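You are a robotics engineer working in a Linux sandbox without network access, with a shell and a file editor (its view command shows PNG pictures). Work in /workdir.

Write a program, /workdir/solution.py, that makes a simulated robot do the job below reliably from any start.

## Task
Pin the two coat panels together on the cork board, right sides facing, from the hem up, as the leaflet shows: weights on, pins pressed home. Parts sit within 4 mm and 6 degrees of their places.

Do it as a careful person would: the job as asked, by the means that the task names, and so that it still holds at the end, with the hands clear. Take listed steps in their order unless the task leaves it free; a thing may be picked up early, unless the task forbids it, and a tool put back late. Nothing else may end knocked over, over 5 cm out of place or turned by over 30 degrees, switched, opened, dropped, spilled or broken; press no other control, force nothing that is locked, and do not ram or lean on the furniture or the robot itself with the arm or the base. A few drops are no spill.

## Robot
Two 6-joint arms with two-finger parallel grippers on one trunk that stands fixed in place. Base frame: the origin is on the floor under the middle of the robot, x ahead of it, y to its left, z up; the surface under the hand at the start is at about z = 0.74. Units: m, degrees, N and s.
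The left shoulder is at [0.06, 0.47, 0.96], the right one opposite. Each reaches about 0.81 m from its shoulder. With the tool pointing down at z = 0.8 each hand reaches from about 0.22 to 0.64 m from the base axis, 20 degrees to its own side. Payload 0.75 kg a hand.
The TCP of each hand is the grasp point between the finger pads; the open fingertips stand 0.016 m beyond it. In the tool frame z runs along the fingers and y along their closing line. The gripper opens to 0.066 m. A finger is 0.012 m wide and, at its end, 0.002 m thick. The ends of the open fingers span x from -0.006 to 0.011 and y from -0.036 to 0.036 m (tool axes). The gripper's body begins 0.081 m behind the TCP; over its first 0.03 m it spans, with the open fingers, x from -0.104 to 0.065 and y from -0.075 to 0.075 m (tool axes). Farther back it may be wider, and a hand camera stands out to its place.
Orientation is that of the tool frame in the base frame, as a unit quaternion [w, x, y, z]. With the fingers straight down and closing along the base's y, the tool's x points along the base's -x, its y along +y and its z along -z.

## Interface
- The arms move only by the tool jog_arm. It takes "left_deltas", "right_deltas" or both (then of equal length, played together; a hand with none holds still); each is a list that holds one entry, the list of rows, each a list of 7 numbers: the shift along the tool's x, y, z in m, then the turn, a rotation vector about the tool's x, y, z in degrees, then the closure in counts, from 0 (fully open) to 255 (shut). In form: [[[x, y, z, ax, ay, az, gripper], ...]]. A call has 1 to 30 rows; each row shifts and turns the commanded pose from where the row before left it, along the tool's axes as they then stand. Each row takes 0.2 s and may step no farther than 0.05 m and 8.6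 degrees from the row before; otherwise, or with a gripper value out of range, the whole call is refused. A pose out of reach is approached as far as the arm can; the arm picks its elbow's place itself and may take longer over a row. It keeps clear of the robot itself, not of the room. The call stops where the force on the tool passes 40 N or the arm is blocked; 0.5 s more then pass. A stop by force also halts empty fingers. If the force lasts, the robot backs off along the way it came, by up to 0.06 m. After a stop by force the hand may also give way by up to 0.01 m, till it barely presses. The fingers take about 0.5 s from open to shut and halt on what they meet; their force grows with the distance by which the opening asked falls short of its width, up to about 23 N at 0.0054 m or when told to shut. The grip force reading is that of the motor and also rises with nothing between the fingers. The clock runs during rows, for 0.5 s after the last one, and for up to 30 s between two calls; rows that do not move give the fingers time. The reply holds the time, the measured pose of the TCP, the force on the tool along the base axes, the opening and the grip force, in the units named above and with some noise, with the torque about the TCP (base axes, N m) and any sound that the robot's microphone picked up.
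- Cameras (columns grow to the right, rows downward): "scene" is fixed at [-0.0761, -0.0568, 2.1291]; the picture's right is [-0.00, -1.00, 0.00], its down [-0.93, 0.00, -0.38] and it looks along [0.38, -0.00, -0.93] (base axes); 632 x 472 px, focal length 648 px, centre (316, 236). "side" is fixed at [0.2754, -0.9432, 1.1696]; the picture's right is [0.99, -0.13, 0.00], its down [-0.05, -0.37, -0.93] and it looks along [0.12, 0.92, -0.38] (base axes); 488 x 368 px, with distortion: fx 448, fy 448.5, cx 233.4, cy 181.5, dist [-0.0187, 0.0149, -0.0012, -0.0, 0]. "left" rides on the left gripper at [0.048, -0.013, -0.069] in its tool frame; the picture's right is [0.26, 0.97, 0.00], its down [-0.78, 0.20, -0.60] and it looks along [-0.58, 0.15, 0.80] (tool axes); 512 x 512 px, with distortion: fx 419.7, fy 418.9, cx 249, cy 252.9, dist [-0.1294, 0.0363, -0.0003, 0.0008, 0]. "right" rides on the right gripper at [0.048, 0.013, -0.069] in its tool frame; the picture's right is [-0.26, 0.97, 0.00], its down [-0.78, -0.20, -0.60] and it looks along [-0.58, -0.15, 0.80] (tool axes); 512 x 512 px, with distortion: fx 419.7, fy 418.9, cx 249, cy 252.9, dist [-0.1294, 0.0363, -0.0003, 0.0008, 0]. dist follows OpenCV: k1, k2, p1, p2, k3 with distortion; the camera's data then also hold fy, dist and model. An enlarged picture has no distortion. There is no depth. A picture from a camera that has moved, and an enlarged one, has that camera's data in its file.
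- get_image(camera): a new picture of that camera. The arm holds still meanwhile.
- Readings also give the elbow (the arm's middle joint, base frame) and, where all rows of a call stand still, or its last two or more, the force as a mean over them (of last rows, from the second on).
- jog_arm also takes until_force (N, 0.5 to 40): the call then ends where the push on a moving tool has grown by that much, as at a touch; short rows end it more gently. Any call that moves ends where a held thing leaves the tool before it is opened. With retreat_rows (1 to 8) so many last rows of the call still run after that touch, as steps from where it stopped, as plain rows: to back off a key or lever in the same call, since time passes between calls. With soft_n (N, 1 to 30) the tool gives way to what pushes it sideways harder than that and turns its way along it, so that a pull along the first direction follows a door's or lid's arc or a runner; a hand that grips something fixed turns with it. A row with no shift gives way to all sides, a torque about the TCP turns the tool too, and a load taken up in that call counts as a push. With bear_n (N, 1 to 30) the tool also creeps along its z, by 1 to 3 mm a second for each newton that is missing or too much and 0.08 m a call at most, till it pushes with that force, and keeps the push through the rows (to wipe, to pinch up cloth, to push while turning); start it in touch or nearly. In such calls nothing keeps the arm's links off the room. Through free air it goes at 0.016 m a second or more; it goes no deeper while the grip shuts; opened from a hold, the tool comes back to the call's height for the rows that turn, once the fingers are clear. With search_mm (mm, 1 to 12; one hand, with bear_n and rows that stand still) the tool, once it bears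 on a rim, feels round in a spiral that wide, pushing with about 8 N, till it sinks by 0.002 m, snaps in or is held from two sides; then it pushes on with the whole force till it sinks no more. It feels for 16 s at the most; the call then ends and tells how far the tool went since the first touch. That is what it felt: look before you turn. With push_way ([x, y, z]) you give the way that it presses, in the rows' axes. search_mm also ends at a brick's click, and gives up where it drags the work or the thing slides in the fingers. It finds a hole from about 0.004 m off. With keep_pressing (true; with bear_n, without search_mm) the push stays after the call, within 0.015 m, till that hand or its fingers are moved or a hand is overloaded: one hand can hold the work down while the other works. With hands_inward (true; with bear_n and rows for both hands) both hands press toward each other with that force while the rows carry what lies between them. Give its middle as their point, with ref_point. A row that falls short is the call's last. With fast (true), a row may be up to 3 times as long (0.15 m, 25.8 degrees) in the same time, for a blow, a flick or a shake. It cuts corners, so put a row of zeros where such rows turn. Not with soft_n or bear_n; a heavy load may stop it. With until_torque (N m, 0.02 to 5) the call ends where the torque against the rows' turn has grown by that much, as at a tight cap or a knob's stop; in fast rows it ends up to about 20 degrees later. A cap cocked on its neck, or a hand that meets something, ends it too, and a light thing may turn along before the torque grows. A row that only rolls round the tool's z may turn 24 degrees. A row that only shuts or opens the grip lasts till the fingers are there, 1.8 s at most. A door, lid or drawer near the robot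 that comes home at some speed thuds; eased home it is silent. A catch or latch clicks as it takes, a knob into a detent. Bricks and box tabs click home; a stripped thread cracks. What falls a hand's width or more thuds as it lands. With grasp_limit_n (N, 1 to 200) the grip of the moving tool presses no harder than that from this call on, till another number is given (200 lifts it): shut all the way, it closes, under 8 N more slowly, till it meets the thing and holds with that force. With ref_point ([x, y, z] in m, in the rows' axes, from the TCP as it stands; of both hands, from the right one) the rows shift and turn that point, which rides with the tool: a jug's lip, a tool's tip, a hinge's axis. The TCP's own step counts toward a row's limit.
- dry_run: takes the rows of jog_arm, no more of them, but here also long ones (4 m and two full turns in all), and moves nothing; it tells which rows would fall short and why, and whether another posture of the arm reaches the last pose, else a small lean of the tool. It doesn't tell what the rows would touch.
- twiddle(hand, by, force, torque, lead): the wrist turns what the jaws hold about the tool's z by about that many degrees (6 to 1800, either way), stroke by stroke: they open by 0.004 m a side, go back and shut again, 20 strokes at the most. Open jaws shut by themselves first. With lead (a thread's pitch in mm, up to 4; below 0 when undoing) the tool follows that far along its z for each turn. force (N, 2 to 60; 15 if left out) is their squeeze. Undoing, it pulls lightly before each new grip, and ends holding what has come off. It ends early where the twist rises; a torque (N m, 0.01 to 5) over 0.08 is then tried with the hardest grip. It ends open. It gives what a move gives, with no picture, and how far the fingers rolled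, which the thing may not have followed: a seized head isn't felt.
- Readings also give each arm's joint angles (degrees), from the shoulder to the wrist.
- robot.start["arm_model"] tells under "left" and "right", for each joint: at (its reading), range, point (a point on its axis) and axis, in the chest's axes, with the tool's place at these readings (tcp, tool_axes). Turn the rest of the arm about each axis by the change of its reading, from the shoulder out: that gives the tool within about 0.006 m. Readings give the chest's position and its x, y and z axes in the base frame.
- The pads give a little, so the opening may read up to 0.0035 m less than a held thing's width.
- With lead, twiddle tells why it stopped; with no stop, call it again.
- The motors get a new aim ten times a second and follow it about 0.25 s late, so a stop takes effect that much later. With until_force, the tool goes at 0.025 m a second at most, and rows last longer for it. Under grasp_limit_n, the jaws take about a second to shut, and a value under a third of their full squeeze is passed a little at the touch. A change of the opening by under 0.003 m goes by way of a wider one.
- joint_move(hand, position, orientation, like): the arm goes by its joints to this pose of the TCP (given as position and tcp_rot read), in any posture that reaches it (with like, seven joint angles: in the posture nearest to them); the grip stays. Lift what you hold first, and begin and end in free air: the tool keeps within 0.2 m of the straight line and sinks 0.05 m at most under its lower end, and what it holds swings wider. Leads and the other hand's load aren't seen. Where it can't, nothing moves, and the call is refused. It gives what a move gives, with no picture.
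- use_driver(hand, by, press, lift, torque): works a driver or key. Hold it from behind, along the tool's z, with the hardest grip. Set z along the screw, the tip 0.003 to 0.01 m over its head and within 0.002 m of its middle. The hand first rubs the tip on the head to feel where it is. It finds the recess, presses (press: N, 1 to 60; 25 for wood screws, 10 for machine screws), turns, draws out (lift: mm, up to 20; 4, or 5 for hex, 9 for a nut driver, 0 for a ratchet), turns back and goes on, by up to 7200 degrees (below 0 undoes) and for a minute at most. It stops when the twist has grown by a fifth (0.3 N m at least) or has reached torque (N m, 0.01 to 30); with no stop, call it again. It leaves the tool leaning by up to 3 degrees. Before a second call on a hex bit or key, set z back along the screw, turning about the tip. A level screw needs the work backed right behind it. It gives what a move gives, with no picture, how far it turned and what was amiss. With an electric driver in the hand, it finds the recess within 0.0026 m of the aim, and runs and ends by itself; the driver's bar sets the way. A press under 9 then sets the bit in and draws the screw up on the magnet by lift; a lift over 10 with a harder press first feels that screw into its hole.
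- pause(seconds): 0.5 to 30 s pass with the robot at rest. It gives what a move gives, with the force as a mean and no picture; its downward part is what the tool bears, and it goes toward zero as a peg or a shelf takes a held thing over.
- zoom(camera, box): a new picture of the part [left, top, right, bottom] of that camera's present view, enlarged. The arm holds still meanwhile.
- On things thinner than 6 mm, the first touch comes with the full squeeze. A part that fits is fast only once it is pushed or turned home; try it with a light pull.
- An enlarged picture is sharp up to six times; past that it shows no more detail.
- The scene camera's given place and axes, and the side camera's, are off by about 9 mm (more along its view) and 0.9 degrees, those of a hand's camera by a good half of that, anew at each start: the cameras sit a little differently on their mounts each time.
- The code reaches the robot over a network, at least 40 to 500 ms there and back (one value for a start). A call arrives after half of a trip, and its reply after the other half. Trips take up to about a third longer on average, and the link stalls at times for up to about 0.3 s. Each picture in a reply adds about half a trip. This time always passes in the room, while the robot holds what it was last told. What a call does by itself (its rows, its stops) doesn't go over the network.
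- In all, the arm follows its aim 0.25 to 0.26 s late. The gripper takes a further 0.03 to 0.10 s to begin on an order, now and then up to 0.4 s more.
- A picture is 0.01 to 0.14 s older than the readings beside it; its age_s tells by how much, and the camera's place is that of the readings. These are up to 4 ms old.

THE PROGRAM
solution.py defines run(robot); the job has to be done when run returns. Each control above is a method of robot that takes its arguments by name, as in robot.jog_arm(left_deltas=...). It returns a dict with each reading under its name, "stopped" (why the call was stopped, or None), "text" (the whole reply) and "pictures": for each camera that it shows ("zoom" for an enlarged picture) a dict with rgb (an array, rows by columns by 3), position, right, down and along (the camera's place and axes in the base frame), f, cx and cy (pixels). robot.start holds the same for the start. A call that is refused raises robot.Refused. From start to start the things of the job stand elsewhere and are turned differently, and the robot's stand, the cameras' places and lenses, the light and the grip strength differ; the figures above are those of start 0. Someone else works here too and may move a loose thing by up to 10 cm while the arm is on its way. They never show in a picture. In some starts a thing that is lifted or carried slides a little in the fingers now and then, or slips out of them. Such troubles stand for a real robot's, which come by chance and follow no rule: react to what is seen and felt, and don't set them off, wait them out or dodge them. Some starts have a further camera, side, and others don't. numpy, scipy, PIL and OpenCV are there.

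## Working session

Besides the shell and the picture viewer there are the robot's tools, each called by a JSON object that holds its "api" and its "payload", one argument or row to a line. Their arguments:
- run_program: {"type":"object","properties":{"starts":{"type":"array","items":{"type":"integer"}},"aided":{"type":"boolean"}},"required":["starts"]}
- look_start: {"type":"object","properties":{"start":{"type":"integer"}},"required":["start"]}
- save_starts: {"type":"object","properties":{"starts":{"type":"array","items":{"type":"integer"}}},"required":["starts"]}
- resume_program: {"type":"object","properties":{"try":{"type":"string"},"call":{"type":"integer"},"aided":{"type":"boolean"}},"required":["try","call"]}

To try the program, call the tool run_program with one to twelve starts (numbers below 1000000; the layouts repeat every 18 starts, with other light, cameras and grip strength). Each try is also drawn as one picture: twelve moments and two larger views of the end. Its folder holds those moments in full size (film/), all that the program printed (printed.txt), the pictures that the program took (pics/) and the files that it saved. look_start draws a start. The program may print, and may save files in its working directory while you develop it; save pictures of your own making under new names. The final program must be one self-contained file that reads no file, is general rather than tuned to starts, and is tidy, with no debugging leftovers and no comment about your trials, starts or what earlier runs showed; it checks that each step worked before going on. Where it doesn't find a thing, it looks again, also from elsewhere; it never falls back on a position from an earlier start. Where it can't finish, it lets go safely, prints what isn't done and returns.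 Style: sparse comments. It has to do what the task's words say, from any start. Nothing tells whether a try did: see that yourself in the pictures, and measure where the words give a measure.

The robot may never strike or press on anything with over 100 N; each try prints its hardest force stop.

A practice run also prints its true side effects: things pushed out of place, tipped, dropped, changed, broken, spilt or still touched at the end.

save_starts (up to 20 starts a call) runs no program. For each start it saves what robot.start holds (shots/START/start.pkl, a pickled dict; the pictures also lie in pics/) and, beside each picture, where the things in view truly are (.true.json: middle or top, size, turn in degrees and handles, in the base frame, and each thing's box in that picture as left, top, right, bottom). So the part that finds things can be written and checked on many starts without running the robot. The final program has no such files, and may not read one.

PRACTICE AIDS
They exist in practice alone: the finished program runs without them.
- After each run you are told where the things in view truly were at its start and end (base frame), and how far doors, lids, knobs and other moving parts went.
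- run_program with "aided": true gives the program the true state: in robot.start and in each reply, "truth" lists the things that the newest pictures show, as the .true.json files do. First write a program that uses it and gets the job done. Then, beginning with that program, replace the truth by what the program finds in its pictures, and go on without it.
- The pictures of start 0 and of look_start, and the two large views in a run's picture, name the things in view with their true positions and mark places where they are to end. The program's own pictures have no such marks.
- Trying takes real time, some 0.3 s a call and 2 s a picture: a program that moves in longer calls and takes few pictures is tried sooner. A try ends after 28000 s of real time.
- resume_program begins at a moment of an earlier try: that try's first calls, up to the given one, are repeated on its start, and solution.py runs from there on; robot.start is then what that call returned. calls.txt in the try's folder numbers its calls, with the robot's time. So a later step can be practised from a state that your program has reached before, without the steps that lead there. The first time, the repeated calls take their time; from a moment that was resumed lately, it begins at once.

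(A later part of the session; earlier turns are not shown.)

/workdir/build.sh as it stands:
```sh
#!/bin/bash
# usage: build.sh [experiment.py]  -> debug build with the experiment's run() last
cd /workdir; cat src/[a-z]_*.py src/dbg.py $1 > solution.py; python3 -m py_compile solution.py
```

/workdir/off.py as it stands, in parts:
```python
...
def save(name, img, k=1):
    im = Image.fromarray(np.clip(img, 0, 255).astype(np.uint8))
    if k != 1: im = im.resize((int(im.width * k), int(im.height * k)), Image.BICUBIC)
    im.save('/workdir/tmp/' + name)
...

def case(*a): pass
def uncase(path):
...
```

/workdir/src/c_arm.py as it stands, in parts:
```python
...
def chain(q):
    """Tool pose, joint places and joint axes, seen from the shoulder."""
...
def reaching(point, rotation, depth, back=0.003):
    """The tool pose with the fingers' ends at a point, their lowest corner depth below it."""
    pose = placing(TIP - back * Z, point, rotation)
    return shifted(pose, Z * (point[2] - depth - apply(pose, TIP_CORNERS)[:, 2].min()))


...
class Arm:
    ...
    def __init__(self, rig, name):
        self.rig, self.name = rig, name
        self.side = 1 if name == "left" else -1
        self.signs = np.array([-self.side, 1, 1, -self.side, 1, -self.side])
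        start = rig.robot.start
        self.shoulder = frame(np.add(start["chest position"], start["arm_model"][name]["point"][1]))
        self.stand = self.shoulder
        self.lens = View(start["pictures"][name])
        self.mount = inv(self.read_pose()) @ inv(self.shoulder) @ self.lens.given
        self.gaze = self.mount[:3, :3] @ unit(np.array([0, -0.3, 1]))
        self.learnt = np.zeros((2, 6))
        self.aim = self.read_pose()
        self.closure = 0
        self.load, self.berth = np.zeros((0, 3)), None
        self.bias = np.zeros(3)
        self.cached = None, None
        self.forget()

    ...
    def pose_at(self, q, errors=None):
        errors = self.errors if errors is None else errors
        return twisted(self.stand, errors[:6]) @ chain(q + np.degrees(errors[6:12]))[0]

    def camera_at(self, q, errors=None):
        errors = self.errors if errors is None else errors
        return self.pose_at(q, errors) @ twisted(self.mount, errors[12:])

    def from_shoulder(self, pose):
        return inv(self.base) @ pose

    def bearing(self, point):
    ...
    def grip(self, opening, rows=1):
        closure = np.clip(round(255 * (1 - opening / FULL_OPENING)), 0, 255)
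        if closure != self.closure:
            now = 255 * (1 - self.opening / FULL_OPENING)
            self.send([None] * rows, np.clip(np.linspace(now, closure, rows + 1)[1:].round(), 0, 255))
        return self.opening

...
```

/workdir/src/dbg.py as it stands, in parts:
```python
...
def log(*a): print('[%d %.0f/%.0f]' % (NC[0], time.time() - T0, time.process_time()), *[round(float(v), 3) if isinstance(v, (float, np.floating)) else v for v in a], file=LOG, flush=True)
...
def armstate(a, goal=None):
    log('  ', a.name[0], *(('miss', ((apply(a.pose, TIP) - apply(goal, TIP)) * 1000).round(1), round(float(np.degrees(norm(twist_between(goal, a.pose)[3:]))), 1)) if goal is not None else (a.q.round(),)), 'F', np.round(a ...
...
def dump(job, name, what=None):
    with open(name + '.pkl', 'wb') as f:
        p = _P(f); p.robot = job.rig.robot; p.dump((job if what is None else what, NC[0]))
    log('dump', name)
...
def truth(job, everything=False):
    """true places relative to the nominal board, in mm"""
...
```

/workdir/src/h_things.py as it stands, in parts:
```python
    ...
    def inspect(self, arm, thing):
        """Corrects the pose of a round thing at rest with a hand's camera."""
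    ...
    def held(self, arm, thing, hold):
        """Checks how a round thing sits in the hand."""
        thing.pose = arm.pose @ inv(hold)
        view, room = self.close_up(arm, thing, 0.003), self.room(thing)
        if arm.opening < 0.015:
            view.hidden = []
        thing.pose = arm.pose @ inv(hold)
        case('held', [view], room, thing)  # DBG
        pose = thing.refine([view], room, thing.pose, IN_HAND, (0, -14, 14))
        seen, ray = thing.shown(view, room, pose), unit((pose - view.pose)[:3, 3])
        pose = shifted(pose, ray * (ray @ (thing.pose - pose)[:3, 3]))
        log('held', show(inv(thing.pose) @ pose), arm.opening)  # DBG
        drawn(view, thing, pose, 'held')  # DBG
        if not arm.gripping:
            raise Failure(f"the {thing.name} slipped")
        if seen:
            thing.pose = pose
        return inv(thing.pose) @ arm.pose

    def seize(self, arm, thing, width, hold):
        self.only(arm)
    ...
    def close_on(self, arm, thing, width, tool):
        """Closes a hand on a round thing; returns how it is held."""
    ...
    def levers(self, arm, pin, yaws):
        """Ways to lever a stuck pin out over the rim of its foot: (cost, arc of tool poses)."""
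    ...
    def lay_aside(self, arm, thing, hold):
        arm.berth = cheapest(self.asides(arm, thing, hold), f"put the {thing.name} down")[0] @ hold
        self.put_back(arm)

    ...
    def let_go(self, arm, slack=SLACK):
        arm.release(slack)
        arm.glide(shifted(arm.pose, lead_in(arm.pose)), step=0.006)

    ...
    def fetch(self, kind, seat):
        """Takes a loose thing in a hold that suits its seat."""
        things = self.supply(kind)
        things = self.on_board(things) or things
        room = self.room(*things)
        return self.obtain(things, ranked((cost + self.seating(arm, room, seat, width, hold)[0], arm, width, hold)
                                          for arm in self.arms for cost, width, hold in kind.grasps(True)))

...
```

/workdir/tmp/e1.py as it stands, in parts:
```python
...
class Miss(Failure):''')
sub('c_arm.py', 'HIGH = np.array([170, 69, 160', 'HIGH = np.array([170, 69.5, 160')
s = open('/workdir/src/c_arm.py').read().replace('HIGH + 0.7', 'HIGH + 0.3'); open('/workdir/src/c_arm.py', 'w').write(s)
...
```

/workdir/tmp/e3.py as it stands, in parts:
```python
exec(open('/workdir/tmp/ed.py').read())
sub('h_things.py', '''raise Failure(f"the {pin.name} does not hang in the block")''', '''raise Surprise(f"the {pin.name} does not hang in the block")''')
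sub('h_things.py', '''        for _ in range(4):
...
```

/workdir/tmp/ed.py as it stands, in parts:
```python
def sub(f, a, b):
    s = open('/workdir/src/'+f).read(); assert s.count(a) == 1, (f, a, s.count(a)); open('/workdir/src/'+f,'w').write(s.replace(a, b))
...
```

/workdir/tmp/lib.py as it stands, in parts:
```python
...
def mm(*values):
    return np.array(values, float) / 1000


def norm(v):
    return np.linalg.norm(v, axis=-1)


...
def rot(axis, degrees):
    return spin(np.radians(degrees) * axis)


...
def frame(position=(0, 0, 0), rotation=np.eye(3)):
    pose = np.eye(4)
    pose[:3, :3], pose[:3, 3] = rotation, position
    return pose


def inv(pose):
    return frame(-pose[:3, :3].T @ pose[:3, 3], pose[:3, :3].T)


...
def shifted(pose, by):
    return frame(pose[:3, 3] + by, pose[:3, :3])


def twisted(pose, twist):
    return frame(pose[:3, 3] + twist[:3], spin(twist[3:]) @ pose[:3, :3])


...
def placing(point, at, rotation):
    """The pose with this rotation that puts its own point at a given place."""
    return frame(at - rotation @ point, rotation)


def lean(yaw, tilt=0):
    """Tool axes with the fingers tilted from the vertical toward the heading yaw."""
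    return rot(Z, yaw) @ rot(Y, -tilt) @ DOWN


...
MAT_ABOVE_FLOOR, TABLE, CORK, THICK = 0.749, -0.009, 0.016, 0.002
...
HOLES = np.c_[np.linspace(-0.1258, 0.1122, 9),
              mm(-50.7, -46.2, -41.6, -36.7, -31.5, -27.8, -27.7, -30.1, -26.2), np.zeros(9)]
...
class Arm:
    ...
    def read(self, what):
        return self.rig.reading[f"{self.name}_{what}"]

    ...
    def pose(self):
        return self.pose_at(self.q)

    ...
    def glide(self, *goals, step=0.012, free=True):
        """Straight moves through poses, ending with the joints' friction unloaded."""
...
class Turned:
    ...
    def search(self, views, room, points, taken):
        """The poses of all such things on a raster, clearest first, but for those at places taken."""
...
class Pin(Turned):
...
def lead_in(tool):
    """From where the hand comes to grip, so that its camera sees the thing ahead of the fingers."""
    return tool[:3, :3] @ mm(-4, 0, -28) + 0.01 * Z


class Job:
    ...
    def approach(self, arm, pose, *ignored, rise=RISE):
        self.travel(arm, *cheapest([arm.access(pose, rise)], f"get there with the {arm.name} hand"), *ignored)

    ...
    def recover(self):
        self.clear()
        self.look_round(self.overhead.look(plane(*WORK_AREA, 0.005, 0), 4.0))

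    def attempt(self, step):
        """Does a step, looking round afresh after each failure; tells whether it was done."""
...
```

```bash
cd /workdir && W=230 ./R 052_start67 656 760 "fix|board|dump|starts|shown|seen|panel"
```

```text
656 cheapest get hold of a white pin 10.85
656 restage right white pin [-61.5 -307.3 24.] [-0.9 1.3 0.] to [0. -200. 5.5] [80.9 46.7 46.7] hold [13.6 0. 7.3] [-0. -130. -0.]
657 cheapest get there with the right hand 0.195
662 inspect white pin [-61.48 -307.29 24.] now [-2.65 -1.17 -18.5] 88.889
662 RAISED the white pin is not where it was
662 FAILURE the white pin is not where it was 
663 TRUTH side [5 3 14] 0/0 front [5 -25 16] 0/0 b[3 1 31]/0 b[3 1 31]/0 p[-15 14 23]/90 p[-4 -20 19]/90 p[-26 -1178 -746]/90 p[7 -13 19]/90 p[-19 -282 2]/90 p[-5 -50 19]/90 p[11 19 23]/90 p[-17 16 23]/90 p[11 20 23]/90 board [0. 
677 narrow panel 0.958 [1.8 2. 0.] [0. 0. 0.6]
677 wide panel 1.0 [1.8 2.2 0.] [0. 0. 0.6]
677 loose r[-25 -283 6] r[-114 -26 26] r[10 -9 25] w[-52 -17 26] w[-16 -86 21] w[15 -52 21] w[-84 -22 25] w[59 -47 21]
677 cheapest set a white pin 0.631
677 fetch right white pin 0.631 tilt 44.0 h -0.332
678 cheapest get there with the right hand 0.308
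680 inspect white pin [-15.56 -85.78 21.5] now [-0.41 0.71 0.] 0.187
681 r miss [-0.1 -1.2 -0.7] 0.2 F [-2 -2 -1] o 18.0
682 r miss [1.4 -0.2 0.2] 0.3 F [0 1 0] o 18.0
683 r miss [0.4 -0.4 -0.1] 0.1 F [0 0 0] o 18.0
684 r miss [0.5 -0.2 0.3] 0.2 F [-2 0 0] o 9.9
686 held [0.5 0.9 1.3] [0.9 6.3 -0.] 0.01
686 cheapest set the white pin 0.179
686 cheapest get there with the right hand 0.098
687 REFUSED joint_move it found no way there; nothing moved
692 cheapest watch the pin 2.086
692 REFUSED joint_move it found no way there; nothing moved
696 hole 0.792 [0.21 0.55 -0.25]
696 hole 0.875 [0.56 -0.88 -0.3]
696 sight [-0.8 0.1 0.3] [-0.1 -5.7 -0.] point [-0.09 0.4 12.36] axis [-4.13 -4.26]
698 poise [0.41 1.09 0.63]
699 poise [-0.38 0.69 1.52]
700 poise [0.4 0.46 1.03]
701 press 0.5 [1.35 -0.22 6.4] [-3.7, -5.1, 4.2]
702 press 3.0 [1.79 0.34 6.04] [-2.2, -1.8, 7.7]
703 press 5.0 [1.64 0.63 6.15] [0.5, 0.7, 9.9]
704 RAISED the pin does not go into its hole
704 cheapest watch the pin 2.086
704 REFUSED joint_move it found no way there; nothing moved
708 hole 0.75 [0.22 0.33 -0.04]
708 hole 0.917 [0.29 -0.94 -0.68]
708 sight [0.4 -0. -0.4] [0.2 0. 0.] point [1.2 -0.4 11.8] axis [-0.06 -0.14]
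710 poise [0.71 0.07 0.22]
711 poise [1.26 -0.08 1.53]
712 poise [-0.22 -0.03 0.61]
713 press 0.5 [-0.01 -0.08 6.05] [-10.9, -3.5, 7.7]
714 press 3.0 [-0.31 0.26 4.1] [-3.7, -4.5, 7.9]
715 NOTE jog_arm ['heard: snap']
715 press 5.0 [-0.85 0.18 0.71] [-3.1, -2.4, 6.5]
719 PIN 8 [0.75 -0.68 -0.77] [0.44 0.9]
719 STEP 15 set pin 8 True clock 1555.5
724 TRUTH side [5 3 14] 0/0 front [5 -27 16] 0/0 b[4 1 31]/0 b[4 1 31]/0 p[-15 13 23]/90 p[-4 -20 19]/90 p[-26 -1178 -746]/90 p[7 -13 19]/90 p[-19 -282 2]/90 p[1 0 21]/1 p[11 19 23]/90 p[-17 15 23]/90 p[11 20 23]/90
724 END True snaps 8
```

View /workdir/runs/052_start67/film.png

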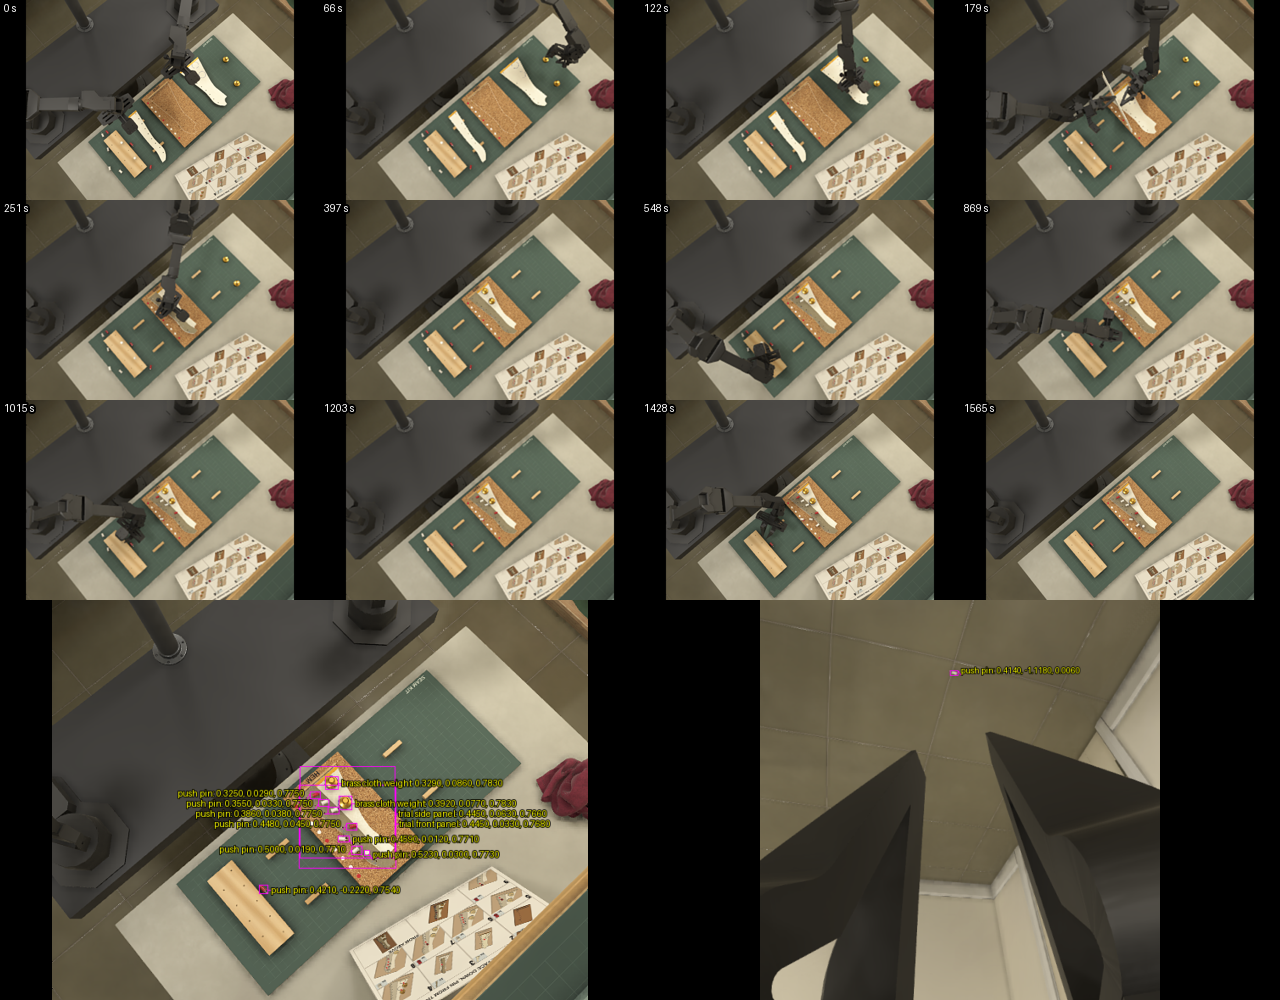

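```bash
cd /workdir && ls runs/052_start67/film | xargs; sed -n 654,663p runs/052_start67/calls.txt | xargs; python3 - <<'E'
from PIL import Image
import glob
fs=sorted(glob.glob('/workdir/runs/052_start67/film/*.png'))
ims=[Image.open(f) for f in fs]
print(ims[0].size)
w,h=ims[0].size
M=Image.new('RGB',(1200,300))
for k,i in enumerate((6,7,9,10)):
    M.paste(ims[i].crop((int(.38*w),int(.35*h),int(.38*w)+int(.4*h),int(.75*h))).resize((300,300),Image.BICUBIC),(300*k,0))
M.save('/workdir/tmp/m.png')
E
```

```text
00_0s.png 01_66s.png 02_122s.png 03_179s.png 04_251s.png 05_397s.png 06_548s.png 07_869s.png 08_1015s.png 09_1203s.png 10_1428s.png 11_1565s.png
654 1405.9 s jog_arm 655 1408.4 s jog_arm 656 1408.5 s zoom 657 1417.1 s jog_arm 658 1419.0 s jog_arm 659 1420.3 s joint_move 660 1423.2 s joint_move 661 1424.2 s joint_move 662 1424.4 s zoom 663 1428.2 s get_image
(640, 400)
```

View /workdir/tmp/m.png

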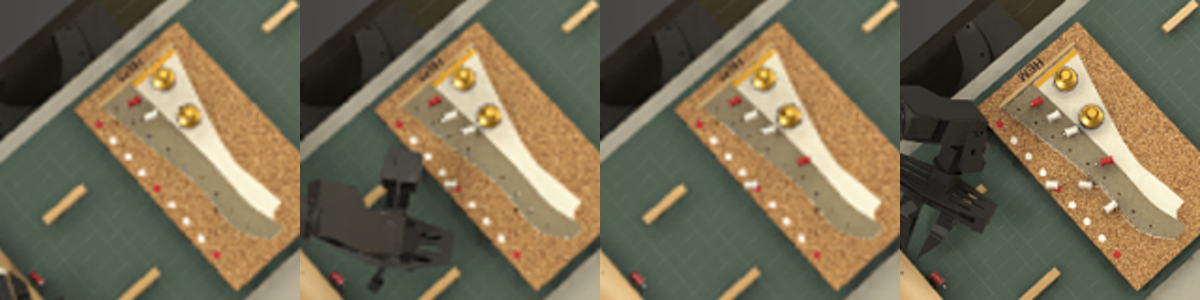

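```bash
cd /workdir; grep -c REFUSED runs/050*/log.txt | xargs; cat > exp/seam.py <<'E'
def run(robot):
    job = Job(robot)
    job.attempt(job.survey); job.attempt(partial(job.calibrate, job.right)); dump(job, 'step2')
    seat = job.board @ frame(HOLES[2] + 2 * THICK * Z - Pin.foot)
    def step():
        pins = [t for t in job.loose if norm(t.pose[:2, 3] - mm(-60, -313)) < 0.012]
        if not pins: return
        job.supply = lambda kind: pins
        job.arms = [job.right]
        try: job.lay_aside(*job.fetch(Pin('white'), seat))
        finally: job.arms = [job.left, job.right]
    ok = job.attempt(step)
    job.attempt(job.clear); truth(job, True); log('END', ok)
E
./build.sh exp/seam.py
```

```text
runs/050_start209/log.txt:11 runs/050_start54/log.txt:21 runs/050_start56/log.txt:11 runs/050_start59/log.txt:10 runs/050_start60/log.txt:8 runs/050_start61/log.txt:2 runs/050_start63/log.txt:9 runs/050_start67/log.txt:15 runs/050_start68/log.txt:13 runs/050_start70/log.txt:8 runs/050_start71/log.txt:22 runs/050_start75/log.txt:9
```

{"api": "run_program", "payload": {
  "starts": [67],
  "aided": true
}}

```text
start 67: the program ran to its end; ended at 117 s after 58 calls; force stops 0; side effects: none; picture: runs/053_start67/film.png
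truly, at the start (base frame, m): trial side panel middle [0.443, 0.276, 0.764], turned -90.0 degrees; trial front panel middle [0.443, -0.129, 0.764], turned 90.0 degrees; brass cloth weight middle [0.409, 0.445, 0.765], turned 49.0 degrees; brass cloth weight middle [0.543, 0.395, 0.765], turned -60.0 degrees; push pin middle [0.292, -0.275, 0.754], turned -90.0 degrees; push pin middle [0.279, -0.301, 0.754], turned 75.0 degrees; push pin middle [0.38, -0.253, 0.768], turned -90.0 degrees; push pin middle [0.362, -0.329, 0.755], turned -120.0 degrees; push pin middle [0.421, -0.223, 0.754], turned -87.0 degrees; push pin middle [0.438, -0.381, 0.754], turned -118.0 degrees; push pin middle [0.48, -0.253, 0.768], turned -90.0 degrees; push pin middle [0.476, -0.349, 0.754], turned 96.0 degrees; push pin middle [0.566, -0.227, 0.754], turned -140.0 degrees; pinning board middle [0.44, 0.06, 0.761], turned -90.0 degrees; seam kit board middle [0.44, 0.06, 0.752], turned -90.0 degrees
truly, at the end (base frame, m): trial side panel middle [0.443, 0.276, 0.764], turned -90.0 degrees; trial front panel middle [0.443, -0.129, 0.764], turned 90.0 degrees; brass cloth weight middle [0.409, 0.445, 0.765], turned 49.0 degrees; brass cloth weight middle [0.543, 0.395, 0.765], turned -60.0 degrees; push pin middle [0.292, -0.275, 0.754], turned -90.0 degrees; push pin middle [0.279, -0.301, 0.754], turned 75.0 degrees; push pin middle [0.311, -0.079, 0.755], turned -17.0 degrees; push pin middle [0.362, -0.329, 0.755], turned -120.0 degrees; push pin middle [0.421, -0.223, 0.754], turned -87.0 degrees; push pin middle [0.438, -0.381, 0.754], turned -118.0 degrees; push pin middle [0.48, -0.253, 0.768], turned -90.0 degrees; push pin middle [0.476, -0.349, 0.754], turned 96.0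 degrees; push pin middle [0.566, -0.227, 0.754], turned -140.0 degrees
```

```bash
cd /workdir && W=130 ./R 053_start67 30 60 "fix|board|dump|starts|seen|panel|cheapest|TRUTH"; W=130 ./R 050_start67 280 280 "fix"; python3 - <<'E'
from PIL import Image
import glob
fs=glob.glob('/workdir/runs/053_start67/k*_take.png')+['/workdir/runs/050_start67/k280_take.png','/workdir/runs/050_start67/k307_take.png']
M=Image.new('RGB',(1080,360))
for k,f in enumerate(fs): M.paste(Image.open(f).resize((360,360)),(360*k,0))
M.save('/workdir/tmp/m.png')
E
```

```text
33 fetch right white pin 0.457 tilt 49.0 h -0.473
36 inspect white pin [-60.2 -312.36 23.99] now [0.4 0.08 0.01] 2.099
36 shown white pin 0.633 0.357 129 [-59.8 -312.3 24.] [-1. -1.1 0.] [-0.02 0.02 1.]
37 r miss [-0.4 -0.3 0.1] 0.3 F [2 0 -1] o 18.0
38 r miss [-0.6 0.1 -1.1] 0.3 F [-1 -1 0] o 18.0
39 r miss [-1.8 -0.3 -1.5] 0.5 F [-3 -1 0] o 18.0
40 r miss [-1.2 -0.3 -1.3] 0.3 F [-3 -1 0] o 9.6
41 tug 5.5 [-0.64 -0.06 4.66] 48.168 [5.8, 2.7, -2.3] 9.6
42 tug 12.0 [-0.71 -0.22 11.03] 47.976 [0.1, 0.1, -1.1] 9.6
44 shown white pin 0.617 0.381 140 [-61.2 -311.9 65.4] [-2.7 3.5 155.1] [-0.02 0.05 1.]
44 held [0.4 0.9 1.7] [1.4 1.3 -0.] 0.01
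46 REFUSED joint_move it found no way there; nothing moved
57 END True
280 inspect white pin [-60.17 -312.39 23.99] now [-0.36 1.08 0.02] 1.921
280 shown white pin 0.635 0.357 130 [-60.5 -311.3 24.] [-0.7 -1. -0.] [-0.02 0.01 1.]
280 cheapest grip the white pin 0.312
```

View /workdir/tmp/m.png

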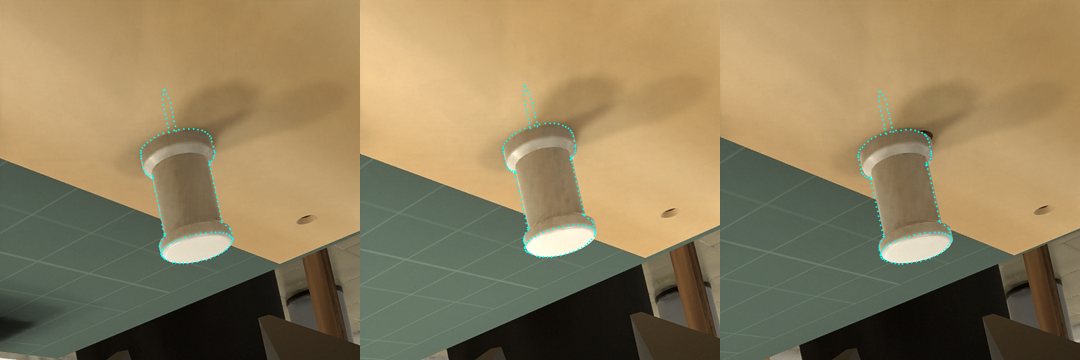

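```bash
cd /workdir && cat > tmp/bias.py <<'E'
import glob,re,numpy as np
for r in sorted(glob.glob('/workdir/runs/050*')+glob.glob('/workdir/runs/045*')):
    ys={'l':[], 'r':[]}; arm=None; fin=False; st=[]; lines=open(r+'/log.txt').read().split('\n'); prev=None; standing=False
    for l in lines:
        m=re.search(r'\] fetch (\w)\w+ \w+ (\w+)',l)
        if m: arm=m[1]; fin=m[2]=='pin'
        if 'restage' in l: fin=False
        m=re.search(r'inspect \w+ pin \[([^\]]*)\]',l)
        if m: standing=float(m[1].split()[2])>20
        m=re.search(r' miss \[([^\]]*)\].* o ([\d.]+)',l)
        if m:
            v=np.array(m[1].split(),float)
            if float(m[2])<12 and standing and prev is not None and fin: st.append('%.1f>%.1f'%(prev[1],v[1]))
            prev=v
        m=re.search(r'\] held \[([^\]]*)\]',l)
        if m and fin: ys[arm].append(float(m[1].split()[1])); fin=False
    print(r.split('/')[-1], *['%s %.1f±%.1f'%(a,np.median(v),np.std(v)) for a,v in ys.items() if v], *st[:6])
E
python3 tmp/bias.py
```

```text
045_start37 l -0.8±0.1 r 0.9±0.1 0.9>-0.5 -0.6>-0.7 0.9>-0.9 0.5>-0.5
045_start39 r -1.4±0.2 0.7>0.8 0.8>1.5 0.3>1.6 1.5>0.5 0.3>0.6 0.4>0.5
045_start40 r 0.8±0.1
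045_start44 r -0.2±0.1
045_start46 r 0.7±0.3 0.6>0.8 0.3>0.7
045_start47 l 0.3±0.0 r -0.1±0.1 0.7>0.2
045_start48 r -0.4±0.1 0.1>1.0 0.8>0.1 0.7>0.5
045_start51 r 0.0±0.2 0.2>0.0 0.6>0.7 -0.5>-0.3 0.3>0.4
050_start209 l -0.4±0.0 r 0.8±0.1 -0.1>-0.1
050_start54 r 1.3±0.1 -0.2>-0.2 0.7>0.0
050_start56 r 0.9±0.1
050_start59 r -1.4±0.1 -0.0>-0.1 0.1>1.5 1.1>1.5
050_start60 r 0.8±0.1 0.1>0.1 -0.2>-0.2 0.5>0.2 0.1>-0.1
050_start61
050_start63 r 0.4±0.1 1.1>0.3 0.6>-0.1
050_start67 r 0.9±0.1 0.5>-0.2 -0.0>2.0 -0.3>-1.5 0.1>-0.8 -0.2>-0.0 0.6>-0.6
050_start68 r -1.2±0.2 0.7>0.7 -0.6>-0.7
050_start70 r 1.0±0.2 0.5>0.5 -1.5>-0.5 0.3>-0.3 0.2>0.2
050_start71 r 0.0±0.1 0.3>-0.3 0.3>0.2 -1.3>-0.6
050_start75 r -0.2±0.1 0.8>-0.7 -1.1>-0.1 -0.7>0.1 -0.2>0.1 0.8>-0.3
```

```bash
cd /workdir && cat > tmp/e4.py <<'E'
exec(open('/workdir/tmp/ed.py').read())
sub('c_arm.py', '''        self.bias = np.zeros(3)
''', '''        self.bias, self.skew = np.zeros(3), np.zeros(3)
''')
sub('c_arm.py', '''chain(q + np.degrees(errors[6:12]))[0]
''', '''chain(q + np.degrees(errors[6:12]))[0] @ frame(self.skew)
''')
sub('c_arm.py', "self.pose_at(q, errors) @ twisted(self.mount, errors[12:])", "self.pose_at(q, errors) @ shifted(twisted(self.mount, errors[12:]), -self.skew)")
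sub('c_arm.py', "        return inv(self.base) @ pose\n", "        return inv(self.base) @ pose @ frame(-self.skew)\n")
sub('h_things.py', '''        if seen:
            thing.pose = pose
''', '''        if seen:
            # It is midway between the fingers, which shows where these are.
            arm.skew = np.clip(arm.skew + 0.7 * Y * (inv(arm.pose) @ pose)[1, 3], -0.002, 0.002)
            thing.pose = pose
''')
sub('dbg.py', "    return job\n\ndef case", "    for a in job.arms: a.__dict__.setdefault('skew', np.zeros(3))\n    return job\n\ndef case")
E
python3 tmp/e4.py; sed -i 's/^def case(\*a): pass/def case(*a): pass\nArm.skew = np.zeros(3)/' off.py; cat > exp/seam.py <<'E'
def run(robot):
    job = Job(robot)
    job.attempt(job.survey); job.attempt(partial(job.calibrate, job.right)); dump(job, 'step2')
    seat = job.board @ frame(HOLES[2] + 2 * THICK * Z - Pin.foot)
    up = sorted([t for t in job.loose if isinstance(t, Pin) and t.pose[2, 2] > .9], key=lambda t: (round(t.pose[1, 3], 2), t.pose[0, 3]))
    pin = up[0]; at = pin.pose[:2, 3].copy(); arm = job.right
    side = 1 if at[0] < -0.02 else -1
    tool = lambda: reaching(pin.pose[:3, 3] + side * 0.0038 * Y, lean(0, 30), 0.005)
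    arm.grip(0.024); job.approach(arm, tool(), rise=lead_in(tool())); job.inspect(arm, pin)
    job.close_on(arm, pin, pin.width, tool()); job.let_go(arm, 0.014); job.inspect(arm, pin); log('JAMMED', (pin.pose[:2, 3] - at) * 1000)
    def step():
        pins = [t for t in job.loose if norm(t.pose[:2, 3] - at) < 0.012]
        if not pins: return
        job.supply = lambda kind: pins
        job.arms = [job.right]
        try: job.lay_aside(*job.fetch(Pin(pin.colour), seat))
        finally: job.arms = [job.left, job.right]
    for _ in range(2):
        try: step(); break
        except Failure as e: log('FAILURE', e); truth(job, True); job.recover()
    job.attempt(job.clear); truth(job, True); log('END')
E
./build.sh exp/seam.py
```

```text
(no output)
```

{"api": "run_program", "payload": {
  "starts": [67,60,209,61],
  "aided": true
}}

```text
start 67: the program ran to its end; ended at 145 s after 69 calls; force stops 0; side effects: none; picture: runs/054_start67/film.png
truly, at the start (base frame, m): trial side panel middle [0.443, 0.276, 0.764], turned -90.0 degrees; trial front panel middle [0.443, -0.129, 0.764], turned 90.0 degrees; brass cloth weight middle [0.409, 0.445, 0.765], turned 49.0 degrees; brass cloth weight middle [0.543, 0.395, 0.765], turned -60.0 degrees; push pin middle [0.292, -0.275, 0.754], turned -90.0 degrees; push pin middle [0.279, -0.301, 0.754], turned 75.0 degrees; push pin middle [0.38, -0.253, 0.768], turned -90.0 degrees; push pin middle [0.362, -0.329, 0.755], turned -120.0 degrees; push pin middle [0.421, -0.223, 0.754], turned -87.0 degrees; push pin middle [0.438, -0.381, 0.754], turned -118.0 degrees; push pin middle [0.48, -0.253, 0.768], turned -90.0 degrees; push pin middle [0.476, -0.349, 0.754], turned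 96.0 degrees; push pin middle [0.566, -0.227, 0.754], turned -140.0 degrees; pinning board middle [0.44, 0.06, 0.761], turned -90.0 degrees; seam kit board middle [0.44, 0.06, 0.752], turned -90.0 degrees
truly, at the end (base frame, m): trial side panel middle [0.443, 0.276, 0.764], turned -90.0 degrees; trial front panel middle [0.443, -0.129, 0.764], turned 90.0 degrees; brass cloth weight middle [0.409, 0.445, 0.765], turned 49.0 degrees; brass cloth weight middle [0.543, 0.395, 0.765], turned -60.0 degrees; push pin middle [0.292, -0.275, 0.754], turned -90.0 degrees; push pin middle [0.279, -0.301, 0.754], turned 75.0 degrees; push pin middle [0.415, -0.067, 0.754], turned -42.0 degrees; push pin middle [0.362, -0.329, 0.755], turned -120.0 degrees; push pin middle [0.421, -0.223, 0.754], turned -87.0 degrees; push pin middle [0.438, -0.381, 0.754], turned -118.0 degrees; push pin middle [0.48, -0.253, 0.768], turned -90.0 degrees; push pin middle [0.476, -0.349, 0.754], turned 96.0 degrees; push pin middle [0.566, -0.227, 0.754], turned -140.0 degrees

start 60: the program ran to its end; ended at 149 s after 70 calls; force stops 0; side effects: none; picture: runs/054_start60/film.png
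truly, at the start (base frame, m): trial side panel middle [0.493, 0.176, 0.764], turned -90.0 degrees; trial front panel middle [0.493, -0.229, 0.764], turned 90.0 degrees; brass cloth weight middle [0.426, 0.389, 0.765], turned 63.0 degrees; brass cloth weight middle [0.594, 0.317, 0.765], turned 23.0 degrees; push pin middle [0.352, -0.372, 0.755], turned -5.0 degrees; push pin middle [0.386, -0.463, 0.754], turned 32.0 degrees; push pin middle [0.43, -0.353, 0.768], turned -90.0 degrees; push pin middle [0.453, -0.432, 0.754], turned 0.0 degrees; push pin middle [0.48, -0.353, 0.768], turned -90.0 degrees; push pin middle [0.505, -0.398, 0.768], turned -90.0 degrees; push pin middle [0.53, -0.353, 0.768], turned -90.0 degrees; push pin middle [0.606, -0.458, 0.754], turned -107.0 degrees; push pin middle [0.61, -0.315, 0.754], turned -44.0 degrees; pinning board middle [0.49, -0.04, 0.761], turned -90.0 degrees; seam kit board middle [0.49, -0.04, 0.752], turned -90.0 degrees
truly, at the end (base frame, m): trial side panel middle [0.493, 0.176, 0.764], turned -90.0 degrees; trial front panel middle [0.493, -0.229, 0.764], turned 90.0 degrees; brass cloth weight middle [0.426, 0.389, 0.765], turned 63.0 degrees; brass cloth weight middle [0.594, 0.317, 0.765], turned 23.0 degrees; push pin middle [0.352, -0.372, 0.755], turned -5.0 degrees; push pin middle [0.386, -0.463, 0.754], turned 32.0 degrees; push pin middle [0.43, -0.353, 0.768], turned -90.0 degrees; push pin middle [0.453, -0.432, 0.754], turned 0.0 degrees; push pin middle [0.48, -0.353, 0.768], turned -90.0 degrees; push pin middle [0.35, -0.166, 0.755], turned 135.0 degrees; push pin middle [0.53, -0.353, 0.768], turned -90.0 degrees; push pin middle [0.606, -0.458, 0.754], turned -107.0 degrees; push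 pin middle [0.61, -0.315, 0.754], turned -44.0 degrees

start 209: the program ran to its end; ended at 140 s after 70 calls; force stops 0; side effects: none; picture: runs/054_start209/film.png
truly, at the start (base frame, m): trial side panel middle [0.543, 0.276, 0.764], turned -90.0 degrees; trial front panel middle [0.543, -0.129, 0.764], turned 90.0 degrees; brass cloth weight middle [0.43, 0.411, 0.765], turned -96.0 degrees; brass cloth weight middle [0.595, 0.515, 0.761], turned 50.0 degrees; push pin middle [0.368, -0.217, 0.754], turned -88.0 degrees; push pin middle [0.476, -0.348, 0.754], turned 131.0 degrees; push pin middle [0.456, -0.199, 0.754], turned -137.0 degrees; push pin middle [0.505, -0.298, 0.768], turned -90.0 degrees; push pin middle [0.496, -0.203, 0.754], turned -72.0 degrees; push pin middle [0.527, -0.325, 0.754], turned 63.0 degrees; push pin middle [0.592, -0.221, 0.754], turned 121.0 degrees; push pin middle [0.596, -0.361, 0.754], turned -176.0 degrees; push pin middle [0.675, -0.231, 0.754], turned -91.0 degrees; pinning board middle [0.54, 0.06, 0.761], turned -90.0 degrees; seam kit board middle [0.54, 0.06, 0.752], turned -90.0 degrees
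truly, at the end (base frame, m): trial side panel middle [0.543, 0.276, 0.764], turned -90.0 degrees; trial front panel middle [0.543, -0.129, 0.764], turned 90.0 degrees; brass cloth weight middle [0.43, 0.411, 0.765], turned -96.0 degrees; brass cloth weight middle [0.595, 0.515, 0.761], turned 50.0 degrees; push pin middle [0.368, -0.217, 0.754], turned -88.0 degrees; push pin middle [0.476, -0.348, 0.754], turned 131.0 degrees; push pin middle [0.456, -0.199, 0.754], turned -137.0 degrees; push pin middle [0.541, -0.186, 0.754], turned 119.0 degrees; push pin middle [0.496, -0.203, 0.754], turned -72.0 degrees; push pin middle [0.527, -0.325, 0.754], turned 63.0 degrees; push pin middle [0.592, -0.221, 0.754], turned 121.0 degrees; push pin middle [0.596, -0.361, 0.754], turned -176.0 degrees; push pin middle [0.675, -0.231, 0.754], turned -91.0 degrees

start 61: the program ran to its end; ended at 174 s after 65 calls; force stops 0; side effects: none; picture: runs/054_start61/film.png
truly, at the start (base frame, m): trial side panel middle [0.443, 0.276, 0.764], turned -90.0 degrees; trial front panel middle [0.443, -0.129, 0.764], turned 90.0 degrees; brass cloth weight middle [0.394, 0.472, 0.765], turned 33.0 degrees; brass cloth weight middle [0.559, 0.413, 0.765], turned -83.0 degrees; push pin middle [0.304, -0.202, 0.754], turned -95.0 degrees; push pin middle [0.269, -0.284, 0.754], turned -48.0 degrees; push pin middle [0.364, -0.215, 0.754], turned -128.0 degrees; push pin middle [0.392, -0.341, 0.754], turned 105.0 degrees; push pin middle [0.43, -0.253, 0.768], turned -90.0 degrees; push pin middle [0.457, -0.376, 0.754], turned 95.0 degrees; push pin middle [0.48, -0.253, 0.768], turned -90.0 degrees; push pin middle [0.516, -0.341, 0.754],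 turned 76.0 degrees; push pin middle [0.567, -0.261, 0.754], turned 90.0 degrees; pinning board middle [0.44, 0.06, 0.761], turned -90.0 degrees; seam kit board middle [0.44, 0.06, 0.752], turned -90.0 degrees
truly, at the end (base frame, m): trial side panel middle [0.443, 0.276, 0.764], turned -90.0 degrees; trial front panel middle [0.443, -0.129, 0.764], turned 90.0 degrees; brass cloth weight middle [0.394, 0.472, 0.765], turned 33.0 degrees; brass cloth weight middle [0.559, 0.413, 0.765], turned -83.0 degrees; push pin middle [0.304, -0.202, 0.754], turned -95.0 degrees; push pin middle [0.269, -0.284, 0.754], turned -48.0 degrees; push pin middle [0.364, -0.215, 0.754], turned -128.0 degrees; push pin middle [0.392, -0.341, 0.754], turned 105.0 degrees; push pin middle [0.299, -0.081, 0.755], turned 151.0 degrees; push pin middle [0.457, -0.376, 0.754], turned 95.0 degrees; push pin middle [0.48, -0.253, 0.768], turned -90.0 degrees; push pin middle [0.516, -0.341, 0.754], turned 76.0 degrees; push pin middle [0.567, -0.261, 0.754], turned 90.0 degrees
```

```bash
cd /workdir; for s in 67 60 209 61; do echo == $s; W=120 ./R 054_start$s 30 200 "fix|board|dump|starts|seen|\w+ panel|cheapest|TRUTH|shown|r miss|inspect|RAISED|loose|REFUSED" | head -24; done
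```

```text
== 67
42 JAMMED [0.17 0.32]
42 fetch right white pin 0.456 tilt 49.0 h -0.473
53 tug 5.5 [-0.1 -0.01 4.42] 47.749 [2.9, 1.1, -2.0] 9.6
54 tug 12.0 [-0.53 -0.19 12.6] 47.613 [1.1, 0.0, -1.4] 9.6
56 held [0.3 1. 0.8] [0.3 0.9 0.] 0.01
68 END
== 60
46 JAMMED [0.17 -0.55]
46 fetch right white pin 0.198 tilt 49.0 h -0.473
55 tug 5.5 [-0.19 0.14 3.56] 51.27 [1.4, 1.1, -2.3] 9.9
56 tug 12.0 [1.08 -0.76 13.15] 51.669 [0.7, -0.1, 1.1] 9.9
58 held [0.1 1.2 0.] [1. 5.9 -0.] 0.01
69 END
== 209
46 JAMMED [0.53 1.12]
46 fetch right white pin 0.213 tilt 49.0 h -0.473
54 tug 5.5 [-0.72 -0.42 3.51] 49.475 [0.0, 0.2, -2.4] 10.1
55 tug 12.0 [0.74 0.07 12.77] 50.029 [0.3, -1.0, -0.5] 10.1
57 held [0.1 1.4 -0.4] [-0.9 7.1 -0.] 0.01
69 END
== 61
42 JAMMED [0.47 -0.3]
42 fetch right red pin 0.317 tilt 49.0 h -0.473
51 tug 5.5 [-0.34 -0.18 3.48] 49.408 [0.6, 1.5, -1.9] 10.1
52 tug 12.0 [-0.3 0.57 10.07] 49.481 [0.2, 1.0, -1.5] 10.1
54 held [0.1 0.1 0.2] [0.4 9. -0.] 0.01
64 END
```

```bash
cd /workdir && python3 - <<'E'
s=open('/workdir/exp/seam.py').read()
s=s.replace('''    pin = up[0];''','''    cross = [t for t in up if norm(t.pose[:2, 3] - mm(19, -308)) < 0.004]
    if cross: job.levers = lambda arm, pin, yaws: Job.levers(job, arm, pin, [-90, 90])
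    pin = (cross or up)[0];''')
s=s.replace('''    job.close_on(arm, pin, pin.width, tool()); job.let_go''','''    if not cross: job.close_on(arm, pin, pin.width, tool()); arm.glide(placing(pin.pose[:3, 3], pin.pose[:3, 3] + side * 0.001 * Y, rot(X, side * 14)) @ tool(), shifted(tool(), side * 0.002 * Y), step=0.002, free=False); armstate(arm, tool()); job.let_go''')
open('/workdir/exp/seam.py','w').write(s)
E
./build.sh exp/seam.py
```

```text
(no output)
```

{"api": "run_program", "payload": {
  "starts": [67,60,70],
  "aided": true
}}

```text
start 67: the program ran to its end; ended at 155 s after 70 calls; force stops 0; side effects: none; picture: runs/055_start67/film.png
truly, at the start (base frame, m): trial side panel middle [0.443, 0.276, 0.764], turned -90.0 degrees; trial front panel middle [0.443, -0.129, 0.764], turned 90.0 degrees; brass cloth weight middle [0.409, 0.445, 0.765], turned 49.0 degrees; brass cloth weight middle [0.543, 0.395, 0.765], turned -60.0 degrees; push pin middle [0.292, -0.275, 0.754], turned -90.0 degrees; push pin middle [0.279, -0.301, 0.754], turned 75.0 degrees; push pin middle [0.38, -0.253, 0.768], turned -90.0 degrees; push pin middle [0.362, -0.329, 0.755], turned -120.0 degrees; push pin middle [0.421, -0.223, 0.754], turned -87.0 degrees; push pin middle [0.438, -0.381, 0.754], turned -118.0 degrees; push pin middle [0.48, -0.253, 0.768], turned -90.0 degrees; push pin middle [0.476, -0.349, 0.754], turned 96.0 degrees; push pin middle [0.566, -0.227, 0.754], turned -140.0 degrees; pinning board middle [0.44, 0.06, 0.761], turned -90.0 degrees; seam kit board middle [0.44, 0.06, 0.752], turned -90.0 degrees
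truly, at the end (base frame, m): trial side panel middle [0.443, 0.276, 0.764], turned -90.0 degrees; trial front panel middle [0.443, -0.129, 0.764], turned 90.0 degrees; brass cloth weight middle [0.409, 0.445, 0.765], turned 49.0 degrees; brass cloth weight middle [0.543, 0.395, 0.765], turned -60.0 degrees; push pin middle [0.292, -0.275, 0.755], turned -90.0 degrees; push pin middle [0.279, -0.301, 0.755], turned 75.0 degrees; push pin middle [0.304, -0.076, 0.755], turned -18.0 degrees; push pin middle [0.362, -0.329, 0.755], turned -120.0 degrees; push pin middle [0.421, -0.223, 0.755], turned -87.0 degrees; push pin middle [0.438, -0.381, 0.754], turned -118.0 degrees; push pin middle [0.48, -0.253, 0.768], turned -90.0 degrees; push pin middle [0.476, -0.349, 0.755], turned 96.0 degrees; push pin middle [0.566, -0.227, 0.754], turned -140.0 degrees

start 60: the program ran to its end; ended at 156 s after 71 calls; force stops 0; side effects: none; picture: runs/055_start60/film.png
truly, at the start (base frame, m): trial side panel middle [0.493, 0.176, 0.764], turned -90.0 degrees; trial front panel middle [0.493, -0.229, 0.764], turned 90.0 degrees; brass cloth weight middle [0.426, 0.389, 0.765], turned 63.0 degrees; brass cloth weight middle [0.594, 0.317, 0.765], turned 23.0 degrees; push pin middle [0.352, -0.372, 0.755], turned -5.0 degrees; push pin middle [0.386, -0.463, 0.754], turned 32.0 degrees; push pin middle [0.43, -0.353, 0.768], turned -90.0 degrees; push pin middle [0.453, -0.432, 0.754], turned 0.0 degrees; push pin middle [0.48, -0.353, 0.768], turned -90.0 degrees; push pin middle [0.505, -0.398, 0.768], turned -90.0 degrees; push pin middle [0.53, -0.353, 0.768], turned -90.0 degrees; push pin middle [0.606, -0.458, 0.754], turned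 -107.0 degrees; push pin middle [0.61, -0.315, 0.754], turned -44.0 degrees; pinning board middle [0.49, -0.04, 0.761], turned -90.0 degrees; seam kit board middle [0.49, -0.04, 0.752], turned -90.0 degrees
truly, at the end (base frame, m): trial side panel middle [0.493, 0.176, 0.764], turned -90.0 degrees; trial front panel middle [0.493, -0.229, 0.764], turned 90.0 degrees; brass cloth weight middle [0.426, 0.389, 0.765], turned 63.0 degrees; brass cloth weight middle [0.594, 0.317, 0.765], turned 23.0 degrees; push pin middle [0.352, -0.372, 0.755], turned -5.0 degrees; push pin middle [0.386, -0.463, 0.754], turned 32.0 degrees; push pin middle [0.43, -0.353, 0.768], turned -90.0 degrees; push pin middle [0.453, -0.432, 0.754], turned 0.0 degrees; push pin middle [0.48, -0.353, 0.768], turned -90.0 degrees; push pin middle [0.464, -0.166, 0.754], turned 124.0 degrees; push pin middle [0.53, -0.353, 0.768], turned -90.0 degrees; push pin middle [0.606, -0.458, 0.754], turned -107.0 degrees; push pin middle [0.61, -0.315, 0.754], turned -44.0 degrees

start 70: the program ran to its end; ended at 352 s after 154 calls; force stops 0; side effects: none; picture: runs/055_start70/film.png
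truly, at the start (base frame, m): trial side panel middle [0.543, 0.226, 0.764], turned -90.0 degrees; trial front panel middle [0.543, -0.179, 0.764], turned 90.0 degrees; brass cloth weight middle [0.391, 0.38, 0.765], turned 33.0 degrees; brass cloth weight middle [0.585, 0.411, 0.765], turned -94.0 degrees; push pin middle [0.397, -0.247, 0.754], turned -129.0 degrees; push pin middle [0.394, -0.411, 0.754], turned -29.0 degrees; push pin middle [0.48, -0.303, 0.768], turned -90.0 degrees; push pin middle [0.456, -0.395, 0.754], turned 100.0 degrees; push pin middle [0.53, -0.303, 0.768], turned -90.0 degrees; push pin middle [0.566, -0.372, 0.754], turned -66.0 degrees; push pin middle [0.559, -0.298, 0.769], turned 116.0 degrees; push pin middle [0.593, -0.451, 0.745], turned -125.0 degrees; push pin middle [0.666, -0.333, 0.754], turned -173.0 degrees; pinning board middle [0.54, 0.01, 0.761], turned -90.0 degrees; seam kit board middle [0.54, 0.01, 0.752], turned -90.0 degrees
truly, at the end (base frame, m): trial side panel middle [0.542, 0.226, 0.764], turned -90.0 degrees; trial front panel middle [0.54, -0.179, 0.764], turned 90.0 degrees; brass cloth weight middle [0.391, 0.38, 0.765], turned 32.0 degrees; brass cloth weight middle [0.585, 0.411, 0.765], turned -95.0 degrees; push pin middle [0.395, -0.246, 0.755], turned -129.0 degrees; push pin middle [0.392, -0.412, 0.755], turned -29.0 degrees; push pin middle [0.477, -0.302, 0.768], turned -90.0 degrees; push pin middle [0.452, -0.395, 0.755], turned 100.0 degrees; push pin middle [0.527, -0.303, 0.768], turned -90.0 degrees; push pin middle [0.563, -0.373, 0.755], turned -66.0 degrees; push pin middle [0.557, -0.301, 0.768], turned 107.0 degrees; push pin middle [0.593, -0.451, 0.745], turned -125.0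 degrees; push pin middle [0.665, -0.333, 0.755], turned -173.0 degrees
```

```bash
cd /workdir; for s in 67 60 70; do echo == $s; W=120 ./R 055_start$s 30 200 "fix|board|dump|starts|seen|\w+ panel|cheapest|TRUTH|shown|r miss|inspect|RAISED|loose|REFUSED" | head -24; done
```

```text
== 67
45 JAMMED [1.06 0.24]
45 fetch right white pin 0.457 tilt 49.0 h -0.473
55 tug 5.5 [-1.66 -0.45 5.61] 47.993 [-1.9, -0.5, -0.3] 9.9
56 tug 12.0 [-0.91 -0.03 10.66] 47.989 [5.4, 2.3, -2.1] 9.9
58 held [0.1 0.9 -0.] [1.6 2.9 0.] 0.01
69 END
== 60
47 JAMMED [0.39 -0.36]
47 fetch right white pin 0.199 tilt 49.0 h -0.473
56 tug 5.5 [0.48 -0.28 6.36] 49.529 [0.4, 0.1, 0.4] 9.9
57 tug 12.0 [1.32 -0.51 12.55] 49.554 [0.1, -0.1, 0.0] 9.9
59 held [0.2 1. 0.3] [-0. 3. -0.] 0.01
70 END
== 70
39 fetch right white pin 0.556 tilt 49.0 h -0.473
50 tug 5.5 [-0.1 -0.02 0.17] 46.303 [7.8, 1.2, -4.2] 9.9
51 tug 5.5 [-0.15 -0.02 0.26] 46.249 [9.1, 1.2, -5.4] 9.9
62 lever [19.4 -309.1 32.5] [122. 122. -10.7] [0.88 -0.17 -0.45]
64 tug 6.0 [0.73 -1.87 6.4] 18.771 [-0.9, -0.5, 0.4] 12.0
73 lever [19.4 -310. 32.5] [122. 122. -10.7] [0.88 -0.17 -0.45]
75 tug 6.0 [-0.29 -1.86 2.88] 18.552 [2.3, 0.0, -1.2] 12.7
78 FAILURE the white pin does not come out of the block
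95 fetch right white pin 3.551 tilt 49.0 h -0.473
103 tug 5.5 [-0.26 -0.22 0.39] 47.87 [-3.6, 2.1, -5.3] 10.2
104 tug 5.5 [-0.45 -0.43 0.89] 47.843 [0.5, 2.6, -5.8] 10.4
115 lever [19.6 -311. 32.5] [122. 122. -10.7] [0.88 -0.17 -0.45]
117 tug 6.0 [0.9 -2.31 4.09] 18.857 [5.0, 1.2, -1.8] 12.7
127 lever [19.4 -311.6 32.5] [122. 122. -10.7] [0.88 -0.17 -0.45]
129 tug 6.0 [0.5 -1.4 5.99] 18.956 [-0.6, -0.3, 0.3] 12.3
132 FAILURE the white pin does not come out of the block
154 END
```

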